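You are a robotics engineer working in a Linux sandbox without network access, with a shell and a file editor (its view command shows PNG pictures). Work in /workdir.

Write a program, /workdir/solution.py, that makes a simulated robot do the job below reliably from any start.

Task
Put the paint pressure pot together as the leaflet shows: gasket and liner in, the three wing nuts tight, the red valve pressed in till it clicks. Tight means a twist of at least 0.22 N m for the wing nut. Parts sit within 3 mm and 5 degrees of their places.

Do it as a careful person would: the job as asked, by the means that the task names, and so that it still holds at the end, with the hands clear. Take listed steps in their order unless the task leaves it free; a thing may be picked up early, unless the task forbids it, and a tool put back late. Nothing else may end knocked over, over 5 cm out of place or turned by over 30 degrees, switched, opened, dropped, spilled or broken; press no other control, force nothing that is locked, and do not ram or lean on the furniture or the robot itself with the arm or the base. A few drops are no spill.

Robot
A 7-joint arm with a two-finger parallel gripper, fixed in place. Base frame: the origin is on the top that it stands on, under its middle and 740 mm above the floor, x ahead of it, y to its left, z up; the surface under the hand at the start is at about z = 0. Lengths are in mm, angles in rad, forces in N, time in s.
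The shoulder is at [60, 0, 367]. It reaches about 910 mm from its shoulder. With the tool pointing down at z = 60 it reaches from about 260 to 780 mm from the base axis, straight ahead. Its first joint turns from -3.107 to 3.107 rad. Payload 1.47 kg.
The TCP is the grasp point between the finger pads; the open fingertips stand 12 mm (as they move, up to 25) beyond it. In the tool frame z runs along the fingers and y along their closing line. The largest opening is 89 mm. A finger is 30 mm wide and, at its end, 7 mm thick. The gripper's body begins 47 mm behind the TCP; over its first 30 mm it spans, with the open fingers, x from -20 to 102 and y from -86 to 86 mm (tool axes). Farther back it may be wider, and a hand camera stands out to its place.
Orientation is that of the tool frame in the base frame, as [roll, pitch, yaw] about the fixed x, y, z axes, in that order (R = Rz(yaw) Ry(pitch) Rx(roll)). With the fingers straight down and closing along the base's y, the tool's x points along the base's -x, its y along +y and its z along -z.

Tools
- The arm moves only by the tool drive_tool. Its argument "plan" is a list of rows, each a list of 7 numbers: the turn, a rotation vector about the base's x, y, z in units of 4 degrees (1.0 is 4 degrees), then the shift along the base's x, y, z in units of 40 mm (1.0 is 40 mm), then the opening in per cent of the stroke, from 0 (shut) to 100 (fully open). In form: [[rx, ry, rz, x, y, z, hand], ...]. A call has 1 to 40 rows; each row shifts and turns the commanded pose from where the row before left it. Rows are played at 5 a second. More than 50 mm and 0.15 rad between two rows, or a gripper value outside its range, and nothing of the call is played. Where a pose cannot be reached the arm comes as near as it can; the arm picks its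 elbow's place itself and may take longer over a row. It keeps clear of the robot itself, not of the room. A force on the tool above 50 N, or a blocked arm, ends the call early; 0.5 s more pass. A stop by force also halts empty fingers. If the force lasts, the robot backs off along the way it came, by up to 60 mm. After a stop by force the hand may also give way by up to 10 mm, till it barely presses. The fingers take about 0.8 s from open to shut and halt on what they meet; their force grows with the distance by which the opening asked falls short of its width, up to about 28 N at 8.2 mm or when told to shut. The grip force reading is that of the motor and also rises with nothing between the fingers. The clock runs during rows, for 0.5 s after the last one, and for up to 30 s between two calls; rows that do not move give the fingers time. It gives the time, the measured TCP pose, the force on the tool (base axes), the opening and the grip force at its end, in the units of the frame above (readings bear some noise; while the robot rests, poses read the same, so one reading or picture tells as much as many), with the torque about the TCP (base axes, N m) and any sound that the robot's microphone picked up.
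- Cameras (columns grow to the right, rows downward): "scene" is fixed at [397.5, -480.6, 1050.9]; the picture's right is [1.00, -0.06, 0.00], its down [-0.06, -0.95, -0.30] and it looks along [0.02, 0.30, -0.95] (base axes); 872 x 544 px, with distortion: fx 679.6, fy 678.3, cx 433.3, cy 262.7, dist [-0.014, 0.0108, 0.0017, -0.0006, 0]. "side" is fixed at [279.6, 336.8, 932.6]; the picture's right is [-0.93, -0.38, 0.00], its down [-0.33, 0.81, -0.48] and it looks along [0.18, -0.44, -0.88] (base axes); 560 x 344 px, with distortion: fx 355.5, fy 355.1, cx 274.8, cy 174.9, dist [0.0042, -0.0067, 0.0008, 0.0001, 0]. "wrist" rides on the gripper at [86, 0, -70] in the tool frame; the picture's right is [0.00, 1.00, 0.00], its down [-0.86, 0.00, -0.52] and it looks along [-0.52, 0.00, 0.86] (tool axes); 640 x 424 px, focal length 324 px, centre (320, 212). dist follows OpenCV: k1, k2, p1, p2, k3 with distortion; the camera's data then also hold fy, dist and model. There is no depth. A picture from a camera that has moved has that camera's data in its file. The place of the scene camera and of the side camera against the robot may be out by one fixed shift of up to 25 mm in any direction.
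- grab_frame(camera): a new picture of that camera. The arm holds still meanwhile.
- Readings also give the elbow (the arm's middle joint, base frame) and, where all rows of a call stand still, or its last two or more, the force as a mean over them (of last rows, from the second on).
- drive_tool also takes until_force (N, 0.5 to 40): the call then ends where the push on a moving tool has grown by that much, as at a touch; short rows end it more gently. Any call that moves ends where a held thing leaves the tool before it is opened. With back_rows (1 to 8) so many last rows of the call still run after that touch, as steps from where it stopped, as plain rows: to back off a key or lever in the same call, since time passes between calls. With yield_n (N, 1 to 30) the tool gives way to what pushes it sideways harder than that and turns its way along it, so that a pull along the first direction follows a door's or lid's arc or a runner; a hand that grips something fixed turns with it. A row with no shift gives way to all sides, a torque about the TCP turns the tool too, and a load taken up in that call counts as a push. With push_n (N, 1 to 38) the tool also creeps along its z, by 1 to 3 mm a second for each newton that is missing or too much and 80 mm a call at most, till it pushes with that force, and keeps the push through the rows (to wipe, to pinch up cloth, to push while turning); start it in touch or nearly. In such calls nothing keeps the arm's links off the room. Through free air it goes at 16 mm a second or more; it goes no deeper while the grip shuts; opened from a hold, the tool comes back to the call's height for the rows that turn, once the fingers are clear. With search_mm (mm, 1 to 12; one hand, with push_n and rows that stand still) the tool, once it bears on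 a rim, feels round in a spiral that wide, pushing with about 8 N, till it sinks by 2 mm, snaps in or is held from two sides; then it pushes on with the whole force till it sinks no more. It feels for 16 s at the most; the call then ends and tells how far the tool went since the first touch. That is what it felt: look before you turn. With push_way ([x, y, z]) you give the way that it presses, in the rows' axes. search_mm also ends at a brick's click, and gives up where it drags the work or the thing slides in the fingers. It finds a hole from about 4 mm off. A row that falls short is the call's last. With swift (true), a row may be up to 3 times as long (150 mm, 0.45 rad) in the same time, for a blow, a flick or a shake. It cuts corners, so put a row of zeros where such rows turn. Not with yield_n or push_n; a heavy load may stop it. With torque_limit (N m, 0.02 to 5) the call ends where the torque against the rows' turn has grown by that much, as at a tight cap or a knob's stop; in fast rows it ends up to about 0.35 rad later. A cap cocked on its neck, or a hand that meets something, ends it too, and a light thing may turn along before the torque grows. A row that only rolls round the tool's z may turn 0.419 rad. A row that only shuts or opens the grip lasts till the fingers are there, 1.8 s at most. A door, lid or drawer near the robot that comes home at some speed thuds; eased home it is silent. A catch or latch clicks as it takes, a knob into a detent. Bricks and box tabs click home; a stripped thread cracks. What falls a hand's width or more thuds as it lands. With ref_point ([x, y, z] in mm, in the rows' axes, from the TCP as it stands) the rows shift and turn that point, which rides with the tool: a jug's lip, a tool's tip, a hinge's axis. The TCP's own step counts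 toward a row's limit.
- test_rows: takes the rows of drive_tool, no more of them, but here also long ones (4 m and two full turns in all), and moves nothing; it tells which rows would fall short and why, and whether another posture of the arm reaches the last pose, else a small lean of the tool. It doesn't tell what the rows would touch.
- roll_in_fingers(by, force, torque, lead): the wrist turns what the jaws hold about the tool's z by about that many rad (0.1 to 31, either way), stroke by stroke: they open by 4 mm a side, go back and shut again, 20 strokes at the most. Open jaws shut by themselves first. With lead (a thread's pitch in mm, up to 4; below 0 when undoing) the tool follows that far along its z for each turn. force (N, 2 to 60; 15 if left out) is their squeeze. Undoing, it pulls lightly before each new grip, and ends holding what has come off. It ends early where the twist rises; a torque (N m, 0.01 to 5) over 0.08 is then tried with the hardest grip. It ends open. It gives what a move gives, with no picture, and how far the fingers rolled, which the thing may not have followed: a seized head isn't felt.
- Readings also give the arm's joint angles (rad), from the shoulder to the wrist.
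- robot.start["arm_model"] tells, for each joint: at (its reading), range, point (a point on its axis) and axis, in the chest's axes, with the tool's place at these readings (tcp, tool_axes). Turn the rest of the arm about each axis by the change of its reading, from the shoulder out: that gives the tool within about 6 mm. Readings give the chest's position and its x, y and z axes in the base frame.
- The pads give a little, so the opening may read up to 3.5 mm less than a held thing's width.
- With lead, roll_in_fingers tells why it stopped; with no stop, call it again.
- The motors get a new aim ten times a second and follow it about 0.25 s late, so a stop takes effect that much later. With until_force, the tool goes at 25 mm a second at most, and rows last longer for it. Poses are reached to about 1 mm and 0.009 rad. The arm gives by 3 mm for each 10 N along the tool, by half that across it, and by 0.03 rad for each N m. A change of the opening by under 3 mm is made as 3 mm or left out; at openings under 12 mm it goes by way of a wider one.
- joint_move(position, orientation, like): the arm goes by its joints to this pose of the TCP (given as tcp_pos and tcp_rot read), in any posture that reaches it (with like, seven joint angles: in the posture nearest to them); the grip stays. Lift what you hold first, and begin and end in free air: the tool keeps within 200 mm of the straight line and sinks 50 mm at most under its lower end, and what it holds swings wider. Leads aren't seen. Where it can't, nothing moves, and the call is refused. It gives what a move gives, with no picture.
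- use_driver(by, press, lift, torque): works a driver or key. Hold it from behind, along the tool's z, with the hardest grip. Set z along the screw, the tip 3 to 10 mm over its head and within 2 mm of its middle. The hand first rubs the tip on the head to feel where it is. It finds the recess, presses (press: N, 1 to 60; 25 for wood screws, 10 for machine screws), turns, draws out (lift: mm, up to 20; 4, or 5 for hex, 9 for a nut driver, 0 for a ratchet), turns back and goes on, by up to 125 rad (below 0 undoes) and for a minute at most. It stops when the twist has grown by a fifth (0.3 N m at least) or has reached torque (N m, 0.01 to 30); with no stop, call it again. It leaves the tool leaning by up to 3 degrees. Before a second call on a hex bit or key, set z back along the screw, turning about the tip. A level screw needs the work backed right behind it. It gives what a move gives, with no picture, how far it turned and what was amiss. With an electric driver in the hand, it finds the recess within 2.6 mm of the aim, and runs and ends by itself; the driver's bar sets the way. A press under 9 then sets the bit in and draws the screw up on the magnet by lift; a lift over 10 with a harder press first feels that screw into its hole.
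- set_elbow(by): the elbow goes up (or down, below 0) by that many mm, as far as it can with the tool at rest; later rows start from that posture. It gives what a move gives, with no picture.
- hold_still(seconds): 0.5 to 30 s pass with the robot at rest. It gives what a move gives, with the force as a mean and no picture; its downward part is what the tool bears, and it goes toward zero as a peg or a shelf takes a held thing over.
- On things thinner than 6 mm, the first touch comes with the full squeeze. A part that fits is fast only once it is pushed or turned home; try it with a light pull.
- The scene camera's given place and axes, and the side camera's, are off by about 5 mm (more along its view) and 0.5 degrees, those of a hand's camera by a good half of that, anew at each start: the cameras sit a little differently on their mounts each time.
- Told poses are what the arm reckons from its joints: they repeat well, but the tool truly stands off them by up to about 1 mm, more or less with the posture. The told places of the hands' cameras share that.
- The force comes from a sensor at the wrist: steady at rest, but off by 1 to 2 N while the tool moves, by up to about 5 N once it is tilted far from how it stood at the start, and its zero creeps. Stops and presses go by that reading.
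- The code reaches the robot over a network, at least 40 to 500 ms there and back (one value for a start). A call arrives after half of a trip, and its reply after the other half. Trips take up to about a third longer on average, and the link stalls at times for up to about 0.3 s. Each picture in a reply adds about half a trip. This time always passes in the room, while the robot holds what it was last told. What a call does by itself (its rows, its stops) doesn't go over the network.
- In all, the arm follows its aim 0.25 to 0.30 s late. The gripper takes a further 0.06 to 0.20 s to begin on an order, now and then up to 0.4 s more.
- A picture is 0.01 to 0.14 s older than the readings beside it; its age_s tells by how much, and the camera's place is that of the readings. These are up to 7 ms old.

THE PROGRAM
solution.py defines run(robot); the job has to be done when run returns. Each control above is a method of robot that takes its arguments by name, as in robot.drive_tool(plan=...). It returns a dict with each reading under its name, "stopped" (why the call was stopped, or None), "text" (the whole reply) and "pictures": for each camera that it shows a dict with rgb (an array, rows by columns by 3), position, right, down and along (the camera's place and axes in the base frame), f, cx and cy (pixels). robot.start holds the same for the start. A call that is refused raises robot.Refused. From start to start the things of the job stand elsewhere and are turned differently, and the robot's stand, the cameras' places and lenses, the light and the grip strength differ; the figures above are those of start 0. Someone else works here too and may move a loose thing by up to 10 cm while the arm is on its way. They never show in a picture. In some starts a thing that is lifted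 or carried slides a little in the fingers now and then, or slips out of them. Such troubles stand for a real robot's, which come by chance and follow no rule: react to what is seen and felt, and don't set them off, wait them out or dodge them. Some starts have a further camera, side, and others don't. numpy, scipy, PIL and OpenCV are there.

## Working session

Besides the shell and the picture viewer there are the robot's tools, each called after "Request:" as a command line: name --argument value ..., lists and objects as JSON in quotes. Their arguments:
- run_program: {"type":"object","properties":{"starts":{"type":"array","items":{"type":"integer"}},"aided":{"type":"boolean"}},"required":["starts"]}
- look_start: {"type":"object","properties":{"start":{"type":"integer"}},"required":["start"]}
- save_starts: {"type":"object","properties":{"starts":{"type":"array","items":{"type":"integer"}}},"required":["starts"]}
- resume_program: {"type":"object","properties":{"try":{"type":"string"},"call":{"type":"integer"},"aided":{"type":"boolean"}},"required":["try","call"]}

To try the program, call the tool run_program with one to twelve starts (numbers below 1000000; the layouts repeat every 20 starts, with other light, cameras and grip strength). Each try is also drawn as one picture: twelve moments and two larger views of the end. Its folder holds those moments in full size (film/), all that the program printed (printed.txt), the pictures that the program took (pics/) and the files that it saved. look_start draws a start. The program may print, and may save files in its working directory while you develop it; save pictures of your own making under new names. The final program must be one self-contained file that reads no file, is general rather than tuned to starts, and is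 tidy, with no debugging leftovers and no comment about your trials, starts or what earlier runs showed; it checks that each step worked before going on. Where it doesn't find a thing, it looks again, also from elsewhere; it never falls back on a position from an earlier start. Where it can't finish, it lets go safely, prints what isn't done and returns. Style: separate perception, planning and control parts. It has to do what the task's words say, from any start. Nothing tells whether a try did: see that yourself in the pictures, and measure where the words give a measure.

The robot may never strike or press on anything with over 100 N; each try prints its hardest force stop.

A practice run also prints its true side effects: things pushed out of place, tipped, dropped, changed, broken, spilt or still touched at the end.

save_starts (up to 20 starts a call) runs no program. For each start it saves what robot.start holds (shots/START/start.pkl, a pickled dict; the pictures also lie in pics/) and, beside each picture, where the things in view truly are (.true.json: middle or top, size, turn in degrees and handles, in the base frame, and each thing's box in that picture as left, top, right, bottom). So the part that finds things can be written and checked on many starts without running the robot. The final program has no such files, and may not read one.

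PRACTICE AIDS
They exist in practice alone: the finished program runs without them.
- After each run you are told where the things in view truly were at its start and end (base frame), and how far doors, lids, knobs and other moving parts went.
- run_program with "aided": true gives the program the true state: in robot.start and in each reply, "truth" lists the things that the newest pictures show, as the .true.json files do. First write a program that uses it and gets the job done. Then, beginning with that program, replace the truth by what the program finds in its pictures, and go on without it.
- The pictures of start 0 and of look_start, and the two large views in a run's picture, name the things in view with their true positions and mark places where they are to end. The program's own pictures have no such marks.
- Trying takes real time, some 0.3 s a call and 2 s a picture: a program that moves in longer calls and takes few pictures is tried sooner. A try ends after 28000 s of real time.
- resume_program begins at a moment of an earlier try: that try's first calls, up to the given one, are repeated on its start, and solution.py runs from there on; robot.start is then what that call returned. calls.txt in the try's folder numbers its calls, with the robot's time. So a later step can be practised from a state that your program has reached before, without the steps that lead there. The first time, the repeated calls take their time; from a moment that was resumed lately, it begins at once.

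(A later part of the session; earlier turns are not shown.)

```bash
cd /workdir; cat src/30_plan.py
```

```text
# ======================================================================================
# Planning
# ======================================================================================

DOWN = np.diag([-1.0, 1.0, -1.0])
STAND_OFF, TRAVEL_HEIGHT, UNSEEN_HEIGHT, STEEPEST = 45.0, 150.0, 280.0, 92 * DEG


def either_way(sizes):
    return sorted({sign * size for size in sizes for sign in (1, -1)})


def lean_of(tools):
    return np.pi - tilt(tools)


def backed(tools, distance):
    return tools @ pose(np.multiply.outer(distance, -EZ))


@dataclass(frozen=True)
class Handle:
    """A feature of a part on which the fingers can close."""
    width: float
    points: tuple  # points of the part that may come between the pads, the best first
    depths: tuple  # how far the fingertips reach past the places that they press, the best first
    leans: range  # degrees by which the fingers may lean about their closing line
    asides: tuple = (0,)  # how far the point may lie from the middle of the pads, either way
    bearings: tuple = ()  # degrees of the closing line about the axis; any, if none are given
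    axis: tuple = (0, 0, 1)
    tips: tuple = (0, 0, 0)  # from the point to either of two tips, if it is those that the pads press
    ring: float = 0.0  # the radius of a ring that is taken by its wall
    squeeze: float = 0.0  # the opening to ask for while holding
    cost: float = 0.0

    def grasps(self, up):
        """Tool poses in the part's frame, and their costs; `up` is the vertical in that frame."""
        bearings = np.array(self.bearings or np.arctan2(up[1], up[0]) / DEG + np.arange(0, 360, 15)) * DEG
        rotations = np.array([rot(np.multiply(self.axis, bearing)) @ rot(EY * lean * DEG) @ DOWN
                              for bearing in bearings for lean in either_way(self.leans)])
        across, _, along = np.abs(self.tips @ rotations).T
        frames, costs = [], []
        for (i, point), (j, depth), aside, wall in itertools.product(
                enumerate(self.points), enumerate(self.depths), either_way(self.asides), either_way([self.ring])):
            tools = backed(pose(point - rotations @ (aside, wall, 0), rotations), fingertip(self.width) - depth - along)
            on_pads = across + abs(aside) < FINGER_WIDTH / 2 - 2
            frames.append(tools[on_pads])
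            costs.append(self.cost + 0.3 * i + 0.4 * j + 0.02 * abs(aside) + 0.06 * np.hypot(across, along)[on_pads])
        return np.vstack(frames), np.concatenate(costs)

    @property
    def wide(self):
        return self.width + 18

    @property
    def loose(self):
        return self.width + 9


@dataclass(frozen=True)
class Part:
    """How a part is taken and where it goes; heights are counted from its seat."""
    model: Model
    handles: tuple
    seat: float  # the height of its seat in the pot's frame
    stages: tuple  # the heights at which it is lined up on its way in
    drop: float  # from this height it may be left to sink home
    keyed: float = 0.0  # the period of the turns at which it fits; any turn, if 0
    rests: tuple = (0,)  # degrees of tilt at which it can be set down on the mat

    def sits(self, thing, seat):
        offset = thing.middle - apply(seat, self.model.middle)
        return (norm(offset[:2]) < 2.2 and abs(offset[2]) < 2.5
                and gap(aligned(seat, thing.pose, self.keyed), thing.pose)[1] * self.model.radius < 3)


GASKET_PART = Part(GASKET, seat=92, stages=(60, 22), drop=13, handles=(
    Handle(17.5, ((0, 0, 2.2),), (7, 4, 2, 1), range(0, 31, 10), (0, 11), ring=39.3),))
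LINER_PART = Part(LINER, seat=18, stages=(135, 90), drop=16, rests=(0, 90), handles=(
    Handle(58, ((0, 0, 83), (0, 0, 50), (0, 0, 12)), (10, 5), range(0, 166, 15), squeeze=51),))
LID_PART = Part(LID, seat=97, stages=(120, 48), drop=2, keyed=LID.period, rests=(56.5,), handles=(
    Handle(26, ((0, 0, 41),), (14, 9, 5), range(0, 91, 10), (0, 6)),
    Handle(7, ((0, 0, -25), (0, 0, -40)), (12, 7), range(60, 151, 10), cost=1.5),
    Handle(21, tuple(apply(stud, (0, 0, 11)) for stud in STUDS), (9, 5), range(0, 181, 20), cost=2)))
NUT_PART = Part(NUT, seat=126.5, stages=(18,), drop=3, rests=(0, 25), handles=(
    Handle(18, ((0, 0, 7),), (4.5, 2, 0, -2), range(0, 61, 10), (0, 8), (0, 180, -15, 15, 165, 195)),
    Handle(3.5, ((0, 0, 18), (14, 0, 17), (-14, 0, 17)), (4, 2.5), range(0, 61, 10), (0, 8), (0, 180), cost=1.4),
    Handle(36.6, ((0, 0, 15.5),), (7.5, 5.5, 4, 3, 2, 1.2), range(0, 131, 10), (0, 4, 6.5, 9, 11, 13),
           tuple(either_way(range(68, 113, 11))), tips=(18.2, 0, 0), cost=1),
    Handle(21.8, ((0, 0, 10.9),), (7.5, 4), range(0, 181, 15), (0, 9), (90, 270), axis=(1, 0, 0), cost=4)))
VALVE_PART = Part(VALVE, seat=137, stages=(20,), drop=3, rests=(88,), handles=(
    Handle(19.6, ((0, 0, 30), (0, 0, 17)), (9, 6, 3), range(0, 151, 10), (0, 8)),))


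class Arm:
    """The arm's kinematics, for many postures at once."""

    def __init__(self, start):
        model, chest = start["arm_model"], pose(start["chest position"], np.transpose(start["chest axes"]))
        self.at, self.range = np.array(model["at"]), np.transpose(model["range"]) + [[0.18], [-0.18]]
        self.points, self.axes = apply(chest, model["point"]), unit(model["axis"]) @ chest[:3, :3].T
        self.tool = chest @ pose(model["tcp"], np.transpose(model["tool_axes"]))
        self.shoulder, elbow, wrist = self.points[[1, 3, 5]]
        self.stretch = 0.975 * (norm(elbow - self.shoulder) + norm(wrist - elbow))

    def forward(self, joints):
        """The tool's poses, and a point on each joint's axis and its direction."""
        frames, points, axes = pose(), [], []
        for point, axis, angles in zip(self.points, self.axes, (joints - self.at).T):
            rotations = Rotation.from_rotvec(np.outer(angles, axis)).as_matrix()
            frames = frames @ pose(point - rotations @ point, rotations)
            points.append(frames[:, :3] @ np.r_[point, 1])
            axes.append(frames[:, :3, :3] @ axis)
        return frames @ self.tool, np.stack(points, 1), np.stack(axes, 1)

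    def solve(self, tools, joints=None):
        """Joint angles for tool poses, with the elbow up, and whether each pose is reached."""
        if joints is None:
            x, y, _ = (tools[:, :3, 3] - self.shoulder).T
            joints = np.tile([0, 0.2, 0, 1.8, 0, 1.0, 0], (len(tools), 1))
            joints[:, 0] = np.arctan2(y, x)
            twist = self.forward(joints)[0][:, :3, :3].swapaxes(1, 2) @ tools[:, :3, :3]
            joints[:, 6] = np.arctan2(twist[:, 1, 0] - twist[:, 0, 1], twist[:, 0, 0] + twist[:, 1, 1])
            joints[:, 4] = np.copysign(0.3, joints[:, 6])
        pull = np.array([0, 0, 8e-4, 0, 1e-4, 0, 0])
        for turn in range(24):
            reached, points, axes = self.forward(joints)
            error = np.c_[(tools - reached)[:, :3, 3] / 300, rotvec(tools[:, :3, :3] @ reached[:, :3, :3].swapaxes(1, 2))]
            jacobian = np.concatenate([np.cross(axes, reached[:, None, :3, 3] - points) / 300, axes], 2)
            excess = joints - np.clip(joints, *self.range)
            step = np.linalg.solve(jacobian @ jacobian.swapaxes(1, 2) + np.eye(7) * (pull + 1e-3 + 0.1 * (excess != 0))[:, None],
                                   jacobian @ error[..., None] - (turn < 20) * (pull * joints + 0.1 * excess)[..., None])[..., 0]
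            joints = joints + step / np.maximum(1, np.abs(step).max(1, keepdims=True) / 0.4)
        return joints, (norm(error) < 0.003) & (norm(excess) < 0.05) & (norm(points[:, 5] - self.shoulder) < self.stretch)

    def balls(self, joints, load):
        """Balls that stand for the forearm, the wrist, and a load given in the tool frame."""
        tools, points, _ = self.forward(joints)
        elbow, wrist, flange = points[:, 3], points[:, 5], tools[:, :3] @ (0, 0, -235, 1)
        centres = np.stack([elbow, (elbow + wrist) / 2, (elbow + 3 * wrist) / 4, wrist, flange], 1)
        return np.concatenate([centres, apply(tools, load[:, :3])], 1), np.r_[75, 75, 70, 70, 55, load[:, 3]]


@dataclass
class Transfer:
    """A way to take a part (the tool's pose in its frame, and the shift that lifts it clear) and where to put it."""
    handle: Handle
    grasp: np.ndarray
    lift: np.ndarray
    goal: np.ndarray
    cost: float


class Planner:
    """Chooses viewpoints, grasps and routes that keep clear of the bench and of the given things."""

    def __init__(self, arm, mat, things, shunned=()):
        self.arm, self.mat, self.things, self.shunned = arm, mat, things, shunned
        self.planes = np.array([[0, 0, 1, -UNSEEN_HEIGHT if mat is None else 1]])
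        if mat is not None:
            around_robot = [arm.shoulder + 450 * heading(angle * DEG) for angle in range(0, 360, 30)]
            outline = cv2.approxPolyDP(cv2.convexHull(np.vstack([mat, around_robot])[:, :2].astype(np.int32)), 15, True)
            self.planes = np.vstack([self.planes, -np.insert(ConvexHull(outline[:, 0]).equations, 2, 0, axis=1)])

    def _room(self, centres, radii, extra=()):
        """The clearance of each ball."""
        room = functools.reduce(np.minimum, (centres @ plane[:3] + plane[3] for plane in self.planes))
        for thing in (*self.things, *extra):
            near = norm(centres - thing.middle) < thing.model.radius + radii + 32
            if near.any():
                room[near] = np.minimum(room[near], thing.distance(centres[near]))
        return room - radii

    def route(self, joints, target, load, least_rise):
        """Tool poses with their joint angles that lead to the target, high enough to keep the load clear."""
        ends = np.array([self.arm.forward(joints[None])[0][0], target])
        last, reached = self.arm.solve(ends[1:])
        if not reached[0]:
            return []
        ends_joints, lowest = np.vstack([joints, last]), (apply(ends, load[:, :3])[..., 2] - load[:, 3]).min(1)
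        base = TRAVEL_HEIGHT if norm((ends[0] - ends[1])[:2, 3]) > 90 else 0
        for rise in least_rise + np.array([0, 40, 90, 150, 220, 300]):
            lifts = np.maximum(0, max(base, lowest.min()) + rise - lowest)
            raised = shifted(ends, np.outer(lifts, EZ))
            vias, reached = self.arm.solve(raised, ends_joints)
            used = lifts > 15
            corners = np.vstack([joints, vias[used], last])
            if reached[used].all() and self._passable(self._divided(corners, 0.04), load):
                postures = self._divided(corners, np.r_[1.0, 1.5, 1.5, 1.5, 2, 2, 7])[1:]
                return list(zip([*self.arm.forward(postures)[0][:-1], target], postures))
        return []

    @staticmethod
    def _divided(corners, step):
        legs = [np.linspace(a, b, int(np.max(np.abs(b - a) / step)) + 2)[1:] for a, b in zip(corners, corners[1:])]
        return np.vstack([corners[0], *legs])

    def _passable(self, path, load):
        """Whether a path keeps a margin from everything; near its ends it may be as close as they are."""
        room = self._room(*self.arm.balls(path, load)).min(1)
        places = self.arm.forward(path)[0][:, :3, 3]
        wanted = [min(room[end] - 1, 5) + 0.1 * norm(places - places[end]) for end in (0, -1)]
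        return np.all(room >= np.minimum(20, np.minimum(*wanted)))

    def overview(self, radius, height, bearings):
        """Tool poses from which the camera looks down on the bench, along an arc round the robot."""
        for bearing in np.array(bearings) * DEG:
            rotation = rot(EZ * (bearing + np.pi / 2)) @ rot(EY * 25 * DEG) @ DOWN
            eye = self.arm.shoulder * [1, 1, 0] + radius * heading(bearing) + height * EZ
            yield pose(eye - rotation @ CAMERA[:3, 3], rotation)

    def viewpoints(self, thing, count, eyes, joints, load):
        """Tool poses from which the camera has a close, clear sight of a thing, each well apart from the others and the given eyes."""
        leans = [rot(heading(2 * np.pi * share) * lean * DEG) for lean in (0, 15, 30, 45) for share in fractions(lean, 3)]
        rotations = np.array([lean @ rot(EZ * yaw * DEG) @ DOWN for lean in leans for yaw in range(0, 360, 24)])
        sights = rotations @ rot(-EY * 6 * DEG) @ CAMERA[:3, 2]
        distance = 160 + 0.9 * thing.model.radius
        sights, rotations = np.vstack([sights, sights]), np.vstack([rotations, rotations])
        distances = np.repeat([distance, distance + 90], len(sights) // 2)
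        tools = pose(thing.middle - distances[:, None] * sights - rotations @ CAMERA[:3, 3], rotations)
        postures, reached = self.arm.solve(tools)
        rays = thing.middle - sights[:, None] * np.arange(thing.model.radius + 10, distance, 10)[:, None]
        costs = (2 * lean_of(tools) ** 2 + 2 * (sights[:, 2] + 0.8) ** 2 + (distances - distance) / 120
                 + 0.01 * postures[:, 6] ** 4 + 2 * (self._room(rays, 10).min(1) < 0))
        clear = reached.copy()
        clear[reached] = self._room(*self.arm.balls(postures[reached], load[::3])).min(1, initial=99) > 20
        tools, postures, sights, costs, chosen = tools[clear], postures[clear], sights[clear], costs[clear], []
        for _ in range(min(count, len(tools))):
            used = [*(thing.middle - eye for eye in eyes), *sights[chosen]]
            likeness = sum(np.clip(1 - angle_between(sights, sight) / (50 * DEG), 0, 1) for sight in used)
            chosen.append(np.argmin(costs + 3 * likeness))
        chosen.sort(key=lambda i: postures[i, 6], reverse=bool(joints[6] > 0))
        return tools[chosen]

    def _rate(self, tools, openings, shift, part=None):
        """A cost for working at each tool pose and leaving it by the shift; inf where that is not possible."""
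        costs = np.zeros(len(tools))
        for tool in self.shunned:
            costs += 0.6 * np.all(norm((tools - tool)[:, :3].swapaxes(1, 2)) < (0.4, 0.4, 0.1, 15), 1)
        for opening, back in (*((opening, 0) for opening in openings), (max(openings), 20), (max(openings), STAND_OFF)):
            live, balls = np.flatnonzero(costs < np.inf), hand_balls(opening)
            centres = apply(backed(tools[live], back), balls[:, :3])
            room = self._room(centres, balls[:, 3])
            costs[live] += np.where(room.min(1) > 0, 0.002 * np.exp(-np.abs(room) / 4).sum(1), np.inf)
            if part and len(live):
                room = part.distance(centres.reshape(-1, 3)).reshape(room.shape) - balls[:, 3]
                costs[live[room.min(1) < (0 if opening == max(openings) else -2.4)]] = np.inf
        live, joints = np.flatnonzero(costs < np.inf), None
        for poses in (tools, backed(tools, STAND_OFF), shifted(tools, shift)) if len(live) else ():
            joints, reached = self.arm.solve(poses[live], joints)
            clear = self._room(*self.arm.balls(joints, np.zeros((0, 4)))).min(1) > 5
            costs[live] += np.where(reached & clear, 0.002 * joints[:, 6] ** 4 + 0.05 * joints[:, 2] ** 2, np.inf)
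        return costs

    def _lift(self, thing):
        """The shift that takes a part clear of everything: straight up, unless something hangs over it."""
        ways = [EZ, *(unit(EZ + slope * heading(angle * DEG)) for slope in (0.6, 2) for angle in range(0, 360, 30))]
        lengths, options = np.arange(0, 170, 6), []
        for way in ways:
            room = self._room(thing.hull + lengths[:, None, None] * way, 0).min(1)
            free = max(7, np.argmax(room > 30))
            options.append((min(0, room[:free].min() - min(room[0], 0) + 1.5), lengths[free] * way))
            if not options[-1][0]:
                break
        return max(options, key=lambda option: option[0])[1]

    def _transfers(self, handle, thing, lift, goals, drop, entry):
        """Ways to take a thing by a handle to one of the goal poses, roughly the best first."""
        grasps, costs = handle.grasps(thing.pose[2, :3])
        take_leans = lean_of(thing.pose @ grasps)
        put_leans = np.arccos(np.clip(-goals[:, 2, :3] @ grasps[:, :3, 2].T, -1, 1))
        costs = costs + take_leans ** 2 + put_leans.min(0) ** 2
        order = np.argsort(costs)
        order, trials = order[np.maximum(take_leans, put_leans.min(0))[order] < STEEPEST], 150
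        for batch in np.split(order, range(200, len(order), 200)):
            rated = costs[batch] + self._rate(thing.pose @ grasps[batch], (handle.wide, handle.width), lift, thing)
            for cost, i in sorted(zip(rated[rated < np.inf], batch[rated < np.inf]))[:min(trials, 40)]:
                ends, trials = np.argsort(put_leans[:, i], kind="stable")[:48], trials - 1
                totals = cost + put_leans[ends, i] ** 2 - put_leans[:, i].min() ** 2 + self._rate(
                    shifted(goals[ends], EZ * drop) @ grasps[i], (handle.loose, handle.width), EZ * entry)
                if totals.min() < np.inf:
                    yield Transfer(handle, grasps[i], lift, goals[ends[totals.argmin()]], totals.min())

    def transfer(self, part, thing, goals, drop, entry):
        """The best way to take a thing to one of the goal poses, from `entry` above it to within `drop`; or None."""
        lift, found = self._lift(thing), []
        for handle in part.handles:
            if all(transfer.cost > handle.cost for transfer in found):
                found += itertools.islice(self._transfers(handle, thing, lift, goals, drop, entry), 5)
        return min(found, key=lambda transfer: transfer.cost, default=None)

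    def to_seat(self, part, thing, seat):
        turns = np.arange(0, 2 * np.pi - 0.1, part.keyed or 15 * DEG)
        return self.transfer(part, thing, np.array([seat @ spin(turn) for turn in turns]), part.drop, part.stages[0])

    def _spots(self):
        """Three places on bare mat that are well clear of everything and in easy reach."""
        bare = cKDTree(self.mat).query_ball_point(self.mat, 85, return_length=True) * MAT_CELL ** 2 / (np.pi * 85 ** 2)
        room = np.min([thing.distance(self.mat + 60 * EZ) for thing in self.things], 0)
        merit = 600 * bare + np.minimum(room, 170) - 0.4 * np.abs(norm((self.mat - self.arm.shoulder)[:, :2]) - 470)
        merit -= 0.1 * min(norm(self.mat - thing.middle) for thing in self.things if thing.model is POT)
        spots = []
        for _ in range(3):
            spots.append(self.mat[merit.argmax()])
            merit = merit - 100 * (norm(self.mat - spots[-1]) < 70)
        return spots

    def _rests(self, part, thing):
        """Sets of poses at which a part can be left on the mat: the most upright first, at last tilted as it is."""
        spots, rolls = self._spots(), np.arange(0, 2 * np.pi - 0.1, part.model.period or 15 * DEG)
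        ways = [[rot(EX * lean * DEG) @ rot(EZ * roll) for roll in (rolls if lean else [0])] for lean in part.rests]
        for rotations in (*ways, [thing.pose[:3, :3]]):
            lying = [part.model.resting(rotation) for rotation in rotations]
            yield np.vstack([pose(spot) @ spin(turn * DEG) @ lying for spot in spots for turn in range(0, 360, 30)])

    def to_mat(self, part, thing):
        """A way to move a part to where it can be taken afresh; or None."""
        transfers = (self.transfer(part, thing, goals, 1, STAND_OFF) for goals in self._rests(part, thing))
        return next(filter(None, transfers), None)

    def rest_for(self, part, thing, handle, held):
        """A pose on the mat at which a part that is held like this can be let go."""
        for goals in self._rests(part, thing):
            goals = goals[np.argsort(lean_of(goals @ inverse(held)), kind="stable")[:150]]
            tools = shifted(goals, 5 * EZ) @ inverse(held)
            costs = lean_of(tools) ** 2 + self._rate(tools, (handle.loose, handle.width), EZ * STAND_OFF)
            if costs.min() < np.inf:
                return goals[costs.argmin()]
        return pose(self._spots()[0]) @ part.model.resting(DOWN @ held[:3, :3])

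    def _handiest(self, tools, roll):
        joints, reached = self.arm.solve(tools)
        return tools[np.argmin(np.abs(joints[:, 6] - roll) + 9 * ~reached)]

    def over_nut(self, nut):
        """The upright tool pose that has the pads at a nut's hub."""
        upright = aligned(pose(nut.middle - NUT.middle), nut.pose, 0)
        grasp = pose(EZ * (fingertip(18) + 3.5), DOWN)
        return self._handiest(np.array([upright @ spin(turn) @ grasp for turn in (0, np.pi)]), -0.5)

    def on_valve(self, valve):
        """The upright tool pose that has the shut fingertips on the valve's cap."""
        top = apply(valve.pose, EZ * VALVE.high[2]) + EZ * fingertip(0)
        return self._handiest(pose(top, [rot(EZ * yaw * DEG) @ DOWN for yaw in range(0, 360, 15)]), 0)
```

```bash
cd /workdir; cat src/40_control.py src/50_job.py
```

```text
# ======================================================================================
# Control
# ======================================================================================

ROW_SHIFT, ROW_TURN, ROW_ROLL, MOST_ROWS = 40.0, 4 * DEG, 0.4, 40
TOUCH, STILL = 3.5, np.zeros(3)


class Setback(Exception):
    """A step went wrong in a way that another attempt may mend."""


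class Driver:
    """Moves the arm and the fingers, and reads the sensors."""

    def __init__(self, robot):
        self.robot, self.reading, self.camera = robot, robot.start, Camera()
        self.opening, self.sounds = STROKE, []

    @property
    def tool(self):
        return pose(self.reading["tcp_pos"], Rotation.from_euler("xyz", self.reading["tcp_rot"]).as_matrix())

    @property
    def joints(self):
        return np.array(self.reading["joint angles"])

    @property
    def width(self):
        return self.reading["gripper_width"]

    @property
    def twist(self):
        return self.reading["moment"][2]

    def _call(self, control, **arguments):
        """Runs one of the robot's controls; True if it was not stopped on the way."""
        try:
            self.reading = getattr(self.robot, control)(**arguments)
        except self.robot.Refused as refusal:
            raise Setback(f"the robot refused a move ({refusal})") from refusal
        if self.reading.get("heard"):
            self.sounds.append(str(self.reading["heard"]))
        return not self.reading["stopped"]

    def _rows(self, opening, turn=STILL, shift=STILL, count=1):
        return [np.r_[turn / count / ROW_TURN, shift / count / ROW_SHIFT, 100 * opening / STROKE].tolist()] * count

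    def _rolling(self, opening, angle, rate):
        """Rows that turn the hand about its own axis; above 0 is clockwise for a tool that points down."""
        return self._rows(opening, self.tool[:3, 2] * angle, count=int(abs(angle) / rate) + 1)

    def _drive(self, rows, **options):
        return all(self._call("drive_tool", plan=rows[first:first + MOST_ROWS], **options)
                   for first in range(0, len(rows), MOST_ROWS))

    def look(self):
        picture = self.robot.grab_frame(camera="wrist")["pictures"]["wrist"]
        return View(picture, self.camera, self.tool, self.width)

    def grip(self, opening):
        if opening != self.opening:
            self.opening = opening
            self._drive(self._rows(opening))

    def swing_to(self, tool, joints):
        """Goes to a pose by the joints; if the robot declines and the way is short, straight and by feel."""
        try:
            return self._call("joint_move", position=tool[:3, 3].tolist(), like=joints.tolist(),
                              orientation=Rotation.from_matrix(tool[:3, :3]).as_euler("xyz").tolist())
        except Setback:
            return norm((tool - self.tool)[:2, 3]) < 150 and self.move(tool, until_force=3 * TOUCH)

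    def move(self, target, step=20.0, **options):
        """Goes straight to a pose; False if a force stopped the tool or a load left it."""
        turn, shift = rotvec(target[:3, :3] @ self.tool[:3, :3].T), (target - self.tool)[:3, 3]
        count = int(max(norm(shift) / step, norm(turn) / 0.12)) + 1
        return self._drive(self._rows(self.opening, turn, shift, count), **options)

    def settle(self, target, tolerance=0.45):
        """Goes to a pose in free air, and corrects what the arm falls short by."""
        for _ in range(3):
            distance, angle = gap(self.tool, target)
            if max(distance, 45 * angle) < tolerance or not self.move(target):
                break

    def roll(self, angle, rate=ROW_ROLL, **options):
        return self._drive(self._rolling(self.opening, angle, rate), **options)

    def ratchet(self, forth, back, sink, torque):
        """Shuts, rolls forth, opens, sinks and rolls back; False, with the grip shut, if that torque stopped it."""
        rows = self._rows(0) + self._rolling(0, forth, ROW_ROLL) + self._rows(0) + self._rows(self.opening)
        rows += self._rows(self.opening, shift=-EZ * sink) + self._rolling(self.opening, -back, ROW_ROLL)
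        free = self._drive(rows, torque_limit=torque)
        self.opening *= free
        return free


# ======================================================================================
# The job
# ======================================================================================

SURVEYS = ((480, 450, range(-80, 81, 20)), (560, 400, range(70, -71, -20)), (330, 400, range(-75, 76, 30)))
ATTEMPTS = 9
FIRM, TIGHT = 0.25, 0.31
STROKE_END, NUT_OPENING = np.pi / 2, 46.0


class GaveUp(Exception):
    """The job cannot go on."""


@dataclass
class Load:
    """A part in the fingers: its pose in the tool frame, and the opening at which it is held."""
    part: Part
    thing: Thing
    handle: Handle
    held: np.ndarray
    width: float


class Job:
    def __init__(self, robot):
        self.driver, self.arm, self.bench = Driver(robot), Arm(robot.start), Bench()
        self.load, self.shunned = None, []

    # ---- getting about and looking ----

    def planner(self, *left_out):
        things = self.bench.things(self.load and self.load.thing, *left_out)
        return Planner(self.arm, self.bench.mat, things, self.shunned)

    def balls(self):
        """Balls that stand for the hand and its load."""
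        if not self.load:
            return hand_balls(self.driver.opening)
        hull = apply(self.load.held, self.load.thing.model.hull)
        return np.vstack([hand_balls(self.load.handle.width), np.c_[hull, np.full(len(hull), 2)]])

    def check_load(self):
        """Keeps track of the part in the fingers, and notices when it has left them."""
        load = self.load
        if load:
            load.thing.pose = self.driver.tool @ load.held
            if self.driver.width < (load.width + 2 * load.handle.squeeze) / 3:
                load.thing.pose = shifted(load.thing.pose, -EZ * load.thing.hull[:, 2].min())
                load.thing.support, self.load = FAINT, None
                raise Setback(f"the {load.thing.model.name} slipped out of the fingers")

    def travel(self, target):
        driver = self.driver
        for rise in (0, 70, 140):
            all(driver.swing_to(*leg) for leg in self.planner().route(driver.joints, target, self.balls(), rise))
            self.check_load()
            distance, angle = gap(driver.tool, target)
            if distance < 6 and angle < 4 * DEG:
                return
        raise Setback("the arm finds no clear way")

    def look_from(self, tools):
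        views = []
        for tool in tools:
            try:
                self.travel(tool)
                views.append(self.driver.look())
            except Setback:
                if self.load or self.driver.opening < STROKE:
                    raise
        return views

    def inspect(self, thing, count, earlier=()):
        """Close views of a thing, from other sides than the earlier ones."""
        if not self.load:
            self.driver.grip(STROKE)
        eyes = [view.eye for view in earlier]
        return self.look_from(self.planner(thing).viewpoints(thing, count, eyes, self.driver.joints, self.balls()))

    def survey(self):
        """Finds the pot, the fixtures and the parts, and learns the camera's error on the pot."""
        bench, views = self.bench, []
        for arc in SURVEYS:
            views += self.look_from(self.planner().overview(*arc))
            self.driver.camera.learn_mat(views)
            bench.fixtures[1:] = []
            bench.fixtures += bench.seek(LEAFLET, views)[:1]
            bench.pot = next((fit for fit in bench.seek(POT, views) if fit.support > FAINT), None)
            if bench.pot:
                break
        else:
            raise GaveUp("the pot is nowhere to be seen")
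        bench.calibrate(views)
        bench.map_mat(views)
        bench.calibrate(views + self.inspect(bench.pot, 4))
        for model in (GASKET, LINER, LID):
            bench.note_loose(model, views)
        for model in (LID_BOARD, GASKET_BOARD):
            bench.fixtures += bench.seek(model, views)[:1]
        bench.note_loose(VALVE, views)
        bench.note_loose(NUT, views, len(STUDS))

    def searches(self, model):
        """Looks for a part from ever new places, pausing after each."""
        yield
        for arc in SURVEYS:
            self.bench.note_loose(model, self.look_from(self.planner().overview(*arc)))
            yield
            self.bench.note_on_pot(model, self.inspect(self.bench.pot, 3))
            yield

    def locate(self, model):
        """A loose part of this kind, placed exactly by close views; the bench is searched anew if need be."""
        for _ in self.searches(model):
            for thing in [thing for thing in self.bench.loose if thing.model is model]:
                if thing in self.bench.loose and self.examine(thing):
                    return thing
                self.bench.forget(thing)
        raise GaveUp(f"no {model.name} is to be seen")

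    def examine(self, thing):
        """Places a thing by close views, more of them if it has strayed or is tilted; False if it is not there."""
        views = []
        for _ in range(3):
            expected = thing.middle
            views = views[-2:] + self.inspect(thing, 2, views)
            if norm(expected - self.bench.pot.middle) < POT.radius:
                self.bench.place_pot(views, search=True)
            self.bench.place(thing, views)
            plain = thing.support > SURE and tilt(thing.pose) < 2 * DEG
            if thing.support < FAINT or ((plain or len(views) > 2) and norm(thing.middle - expected) < 35):
                break
        return thing.support > LIKELY

    # ---- taking and putting ----

    def take(self, part, thing, transfer):
        driver, handle, tool = self.driver, transfer.handle, thing.pose @ transfer.grasp
        doubted = any(norm((tool - other)[:3, 3]) < 30 for other in self.shunned)
        self.shunned.append(tool)
        driver.grip(handle.wide)
        self.travel(backed(tool, STAND_OFF))
        if not doubted and not self.bench.still_there(thing, driver.look()):
            raise Setback(f"the {thing.model.name} has moved")
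        if driver.move(backed(tool, 4), until_force=TOUCH):
            driver.move(tool, until_force=TOUCH)
        if gap(driver.tool, tool)[0] > 2.5:
            raise Setback(f"the fingers did not get round the {thing.model.name}")
        held = inverse(driver.tool) @ thing.pose
        held[1, 3] = inverse(transfer.grasp)[1, 3]
        driver.grip(handle.squeeze)
        if not max(handle.width - 4.5, handle.width / 3) < driver.width < handle.width + 4:
            raise Setback(f"the fingers missed the {thing.model.name}")
        self.load = Load(part, thing, handle, held, driver.width)
        driver.move(shifted(driver.tool, transfer.lift), step=12)
        self.check_load()

    def line_up(self, goal, height, keyed):
        """Holds the load that far above a goal in the pot's frame, by a look at both; gives the tool's pose for the goal."""
        driver, load, pot = self.driver, self.load, self.bench.pot
        for _ in range(3):
            view = driver.look()
            load.held = see_in_hand(view, load.thing.model, load.held).pose
            self.check_load()
            if not self.bench.place_pot([view]):
                self.find_pot()
                self.travel(shifted(pot.pose @ goal, EZ * load.part.stages[0]) @ inverse(load.held))
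            tool = aligned(pot.pose @ goal, load.thing.pose, keyed) @ inverse(load.held)
            distance, angle = gap(driver.tool, shifted(tool, EZ * height))
            driver.settle(shifted(tool, EZ * height))
            self.check_load()
            if distance < 4 and angle < 4 * DEG:
                break
        return tool

    def find_pot(self):
        if not any(self.bench.place_pot(self.inspect(self.bench.pot, 2), search=True) for _ in range(2)):
            raise Setback("the pot is not where it was")

    def lower(self, tool, drop):
        """Lowers the load until it touches, feeling about if it catches; False if it stays over `drop` short."""
        driver = self.driver
        for aside in (np.zeros(3), *(1.3 * heading(angle * DEG) for angle in (0, 180, 60, 240, 120, 300))):
            if aside.any():
                driver.settle(shifted(tool, aside + EZ * (driver.tool[2, 3] - tool[2, 3] + 3)))
            driver.move(shifted(tool, aside - 3 * EZ), step=3, until_force=TOUCH)
            self.check_load()
            if driver.tool[2, 3] - tool[2, 3] < drop:
                return True
        return False

    def release(self):
        load, self.load = self.load, None
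        self.driver.grip(load.handle.loose)
        self.driver.move(backed(self.driver.tool, STAND_OFF))

    def insert(self, transfer):
        load, pot = self.load, self.bench.pot
        part, goal = load.part, inverse(pot.pose) @ transfer.goal
        self.travel(shifted(transfer.goal, EZ * part.stages[0]) @ inverse(load.held))
        for _ in range(2):
            tool = self.line_up(goal, part.stages[0], part.keyed)
            for height in part.stages[1:]:
                self.driver.move(shifted(tool, EZ * height), until_force=TOUCH)
                tool = self.line_up(goal, height, part.keyed)
            if self.lower(tool, part.drop):
                self.release()
                load.thing.pose = aligned(pot.pose @ goal, load.thing.pose, part.keyed)
                return
            self.driver.move(shifted(tool, EZ * part.stages[0]))
        raise Setback(f"the {part.model.name} does not go in")

    def set_down(self, goal):
        load = self.load
        self.travel(shifted(goal, EZ * STAND_OFF) @ inverse(load.held))
        load.held = see_in_hand(self.driver.look(), load.thing.model, load.held).pose
        self.driver.move(shifted(goal, EZ * STAND_OFF) @ inverse(load.held))
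        self.driver.move(shifted(goal, -EZ * 10) @ inverse(load.held), step=4, until_force=TOUCH)
        self.check_load()
        self.release()

    def recover(self):
        """After a setback: puts down whatever is in the fingers, and draws the hand back."""
        load = self.load
        if load:
            with contextlib.suppress(Setback):
                self.set_down(self.planner().rest_for(load.part, load.thing, load.handle, load.held))
        if self.load:
            self.driver.move(shifted(self.driver.tool, -EZ * self.load.thing.hull[:, 2].min()), until_force=TOUCH)
            self.load.thing.pose = self.driver.tool @ self.load.held
            self.release()
        self.driver.grip(min(STROKE, max(self.driver.opening, round(self.driver.width) + 9)))
        self.driver.move(backed(self.driver.tool, STAND_OFF))

    def fit(self, part, place=pose()):
        """Brings a part to its seat over a place on the pot, and sees that it sits there."""
        bench, self.shunned = self.bench, []
        for _ in range(ATTEMPTS):
            thing = self.locate(part.model)
            seat = bench.pot.pose @ shifted(place, EZ * part.seat)
            if part.sits(thing, seat):
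                bench.forget(thing)
                bench.fitted.append(thing)
                return thing
            planner = self.planner(thing)
            direct = planner.to_seat(part, thing, seat)
            transfer = direct or planner.to_mat(part, thing)
            if not transfer:
                raise GaveUp(f"the {part.model.name} lies where the hand cannot take it")
            try:
                self.take(part, thing, transfer)
                if direct:
                    self.insert(transfer)
                else:
                    self.set_down(transfer.goal)
            except Setback as setback:
                print(f"Trying again: {setback}.")
                self.recover()
        raise GaveUp(f"the {part.model.name} would not go into its place")

    # ---- the wing nuts ----

    def check_nut(self, nut):
        if not self.examine(nut):
            raise GaveUp("a wing nut is no longer to be seen on its stud")

    def reach_nut(self, nut):
        """Brings the open fingers down round a nut's hub, with room to turn it clockwise."""
        tool = self.planner().over_nut(nut)
        self.driver.grip(NUT_OPENING)
        self.travel(backed(tool, STAND_OFF))
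        self.driver.move(tool, until_force=TOUCH)
        self.driver.settle(tool, 0.9)
        return tool

    def leave_nut(self, nut):
        nut.pose = aligned(nut.pose, self.driver.tool @ pose(rotation=DOWN), 0)
        self.driver.grip(NUT_OPENING)
        self.driver.move(backed(self.driver.tool, STAND_OFF))

    def run_down(self, nut, lid):
        """Spins a nut down its stud until it is just clear of the lid's lug."""
        driver = self.driver
        for _ in range(5):
            slack = (inverse(lid.pose) @ nut.pose)[2, 3] - LUG_HEIGHT
            if slack < 1.6:
                return
            centre, angle, free = self.reach_nut(nut), 2 * np.pi * (slack - 0.6) / PITCH, True
            while free and angle > 0.5:
                driver.settle(aligned(centre, driver.tool, 0), 1.2)
                stroke = min(angle, STROKE_END - driver.joints[6])
                sink, angle = PITCH * stroke / (2 * np.pi), angle - stroke
                free = driver.ratchet(stroke, np.pi * (angle > 0.5), sink, TIGHT)
                centre, nut.pose = shifted(centre, -EZ * sink), shifted(nut.pose, -EZ * sink)
            self.leave_nut(nut)
            self.check_nut(nut)
        raise GaveUp("a wing nut does not run down its stud")

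    def tighten(self, nut):
        """Turns a nut slowly until it is firm, then in small steps until the resting hand feels that it is tight."""
        self.check_nut(nut)
        driver, centre = self.driver, self.reach_nut(nut)
        zero, steps = driver.twist, 0
        for _ in range(60):
            if driver.twist - zero > TIGHT:
                return self.leave_nut(nut)
            if driver.joints[6] > STROKE_END and not steps:
                driver.grip(NUT_OPENING)
                driver.roll(-np.pi)
                driver.settle(aligned(centre, driver.tool, 0), 1.2)
            driver.grip(0)
            if steps:
                steps -= 1
                driver.roll(0.05)
            elif not driver.roll(STROKE_END + 0.3 - driver.joints[6], 0.07, torque_limit=FIRM):
                steps = 10
        raise GaveUp("a wing nut does not get tight")

    def fit_nuts(self):
        """Runs all three nuts down, then goes round them twice, as each takes some load off the others."""
        lid, nuts = self.bench.fitted[-1], []
        for stud in STUDS:
            nuts.append(self.fit(NUT_PART, stud))
            self.run_down(nuts[-1], lid)
        for nut in 2 * nuts:
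            self.tighten(nut)

    # ---- the valve ----

    def fit_valve(self):
        driver, valve = self.driver, self.fit(VALVE_PART)
        tool = self.planner().on_valve(valve)
        driver.grip(0)
        self.travel(backed(tool, 25))
        for force in (28, 36):
            driver.settle(backed(tool, 4))
            driver.sounds.clear()
            driver.move(backed(tool, -22), step=1.5, until_force=force)
            driver.move(backed(tool, 25))
            if driver.sounds:
                return
        raise GaveUp("the valve does not click")

    def withdraw(self):
        with contextlib.suppress(Setback):
            self.recover()
            self.travel(next(self.planner().overview(450, 430, [self.driver.joints[0] / DEG])))


def run(robot):
    job = Job(robot)
    steps = [("finding the parts", job.survey),
             ("the gasket", lambda: job.fit(GASKET_PART)),
             ("the liner", lambda: job.fit(LINER_PART)),
             ("the lid", lambda: job.fit(LID_PART)),
             ("the wing nuts", job.fit_nuts),
             ("the valve", job.fit_valve)]
    try:
        while steps:
            steps[0][1]()
            print(f"Done: {steps.pop(0)[0]}.")
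    except (GaveUp, Setback) as reason:
        print(f"Stopped, as {reason}. Not done: {', '.join(name for name, _ in steps)}.")
    job.withdraw()
```

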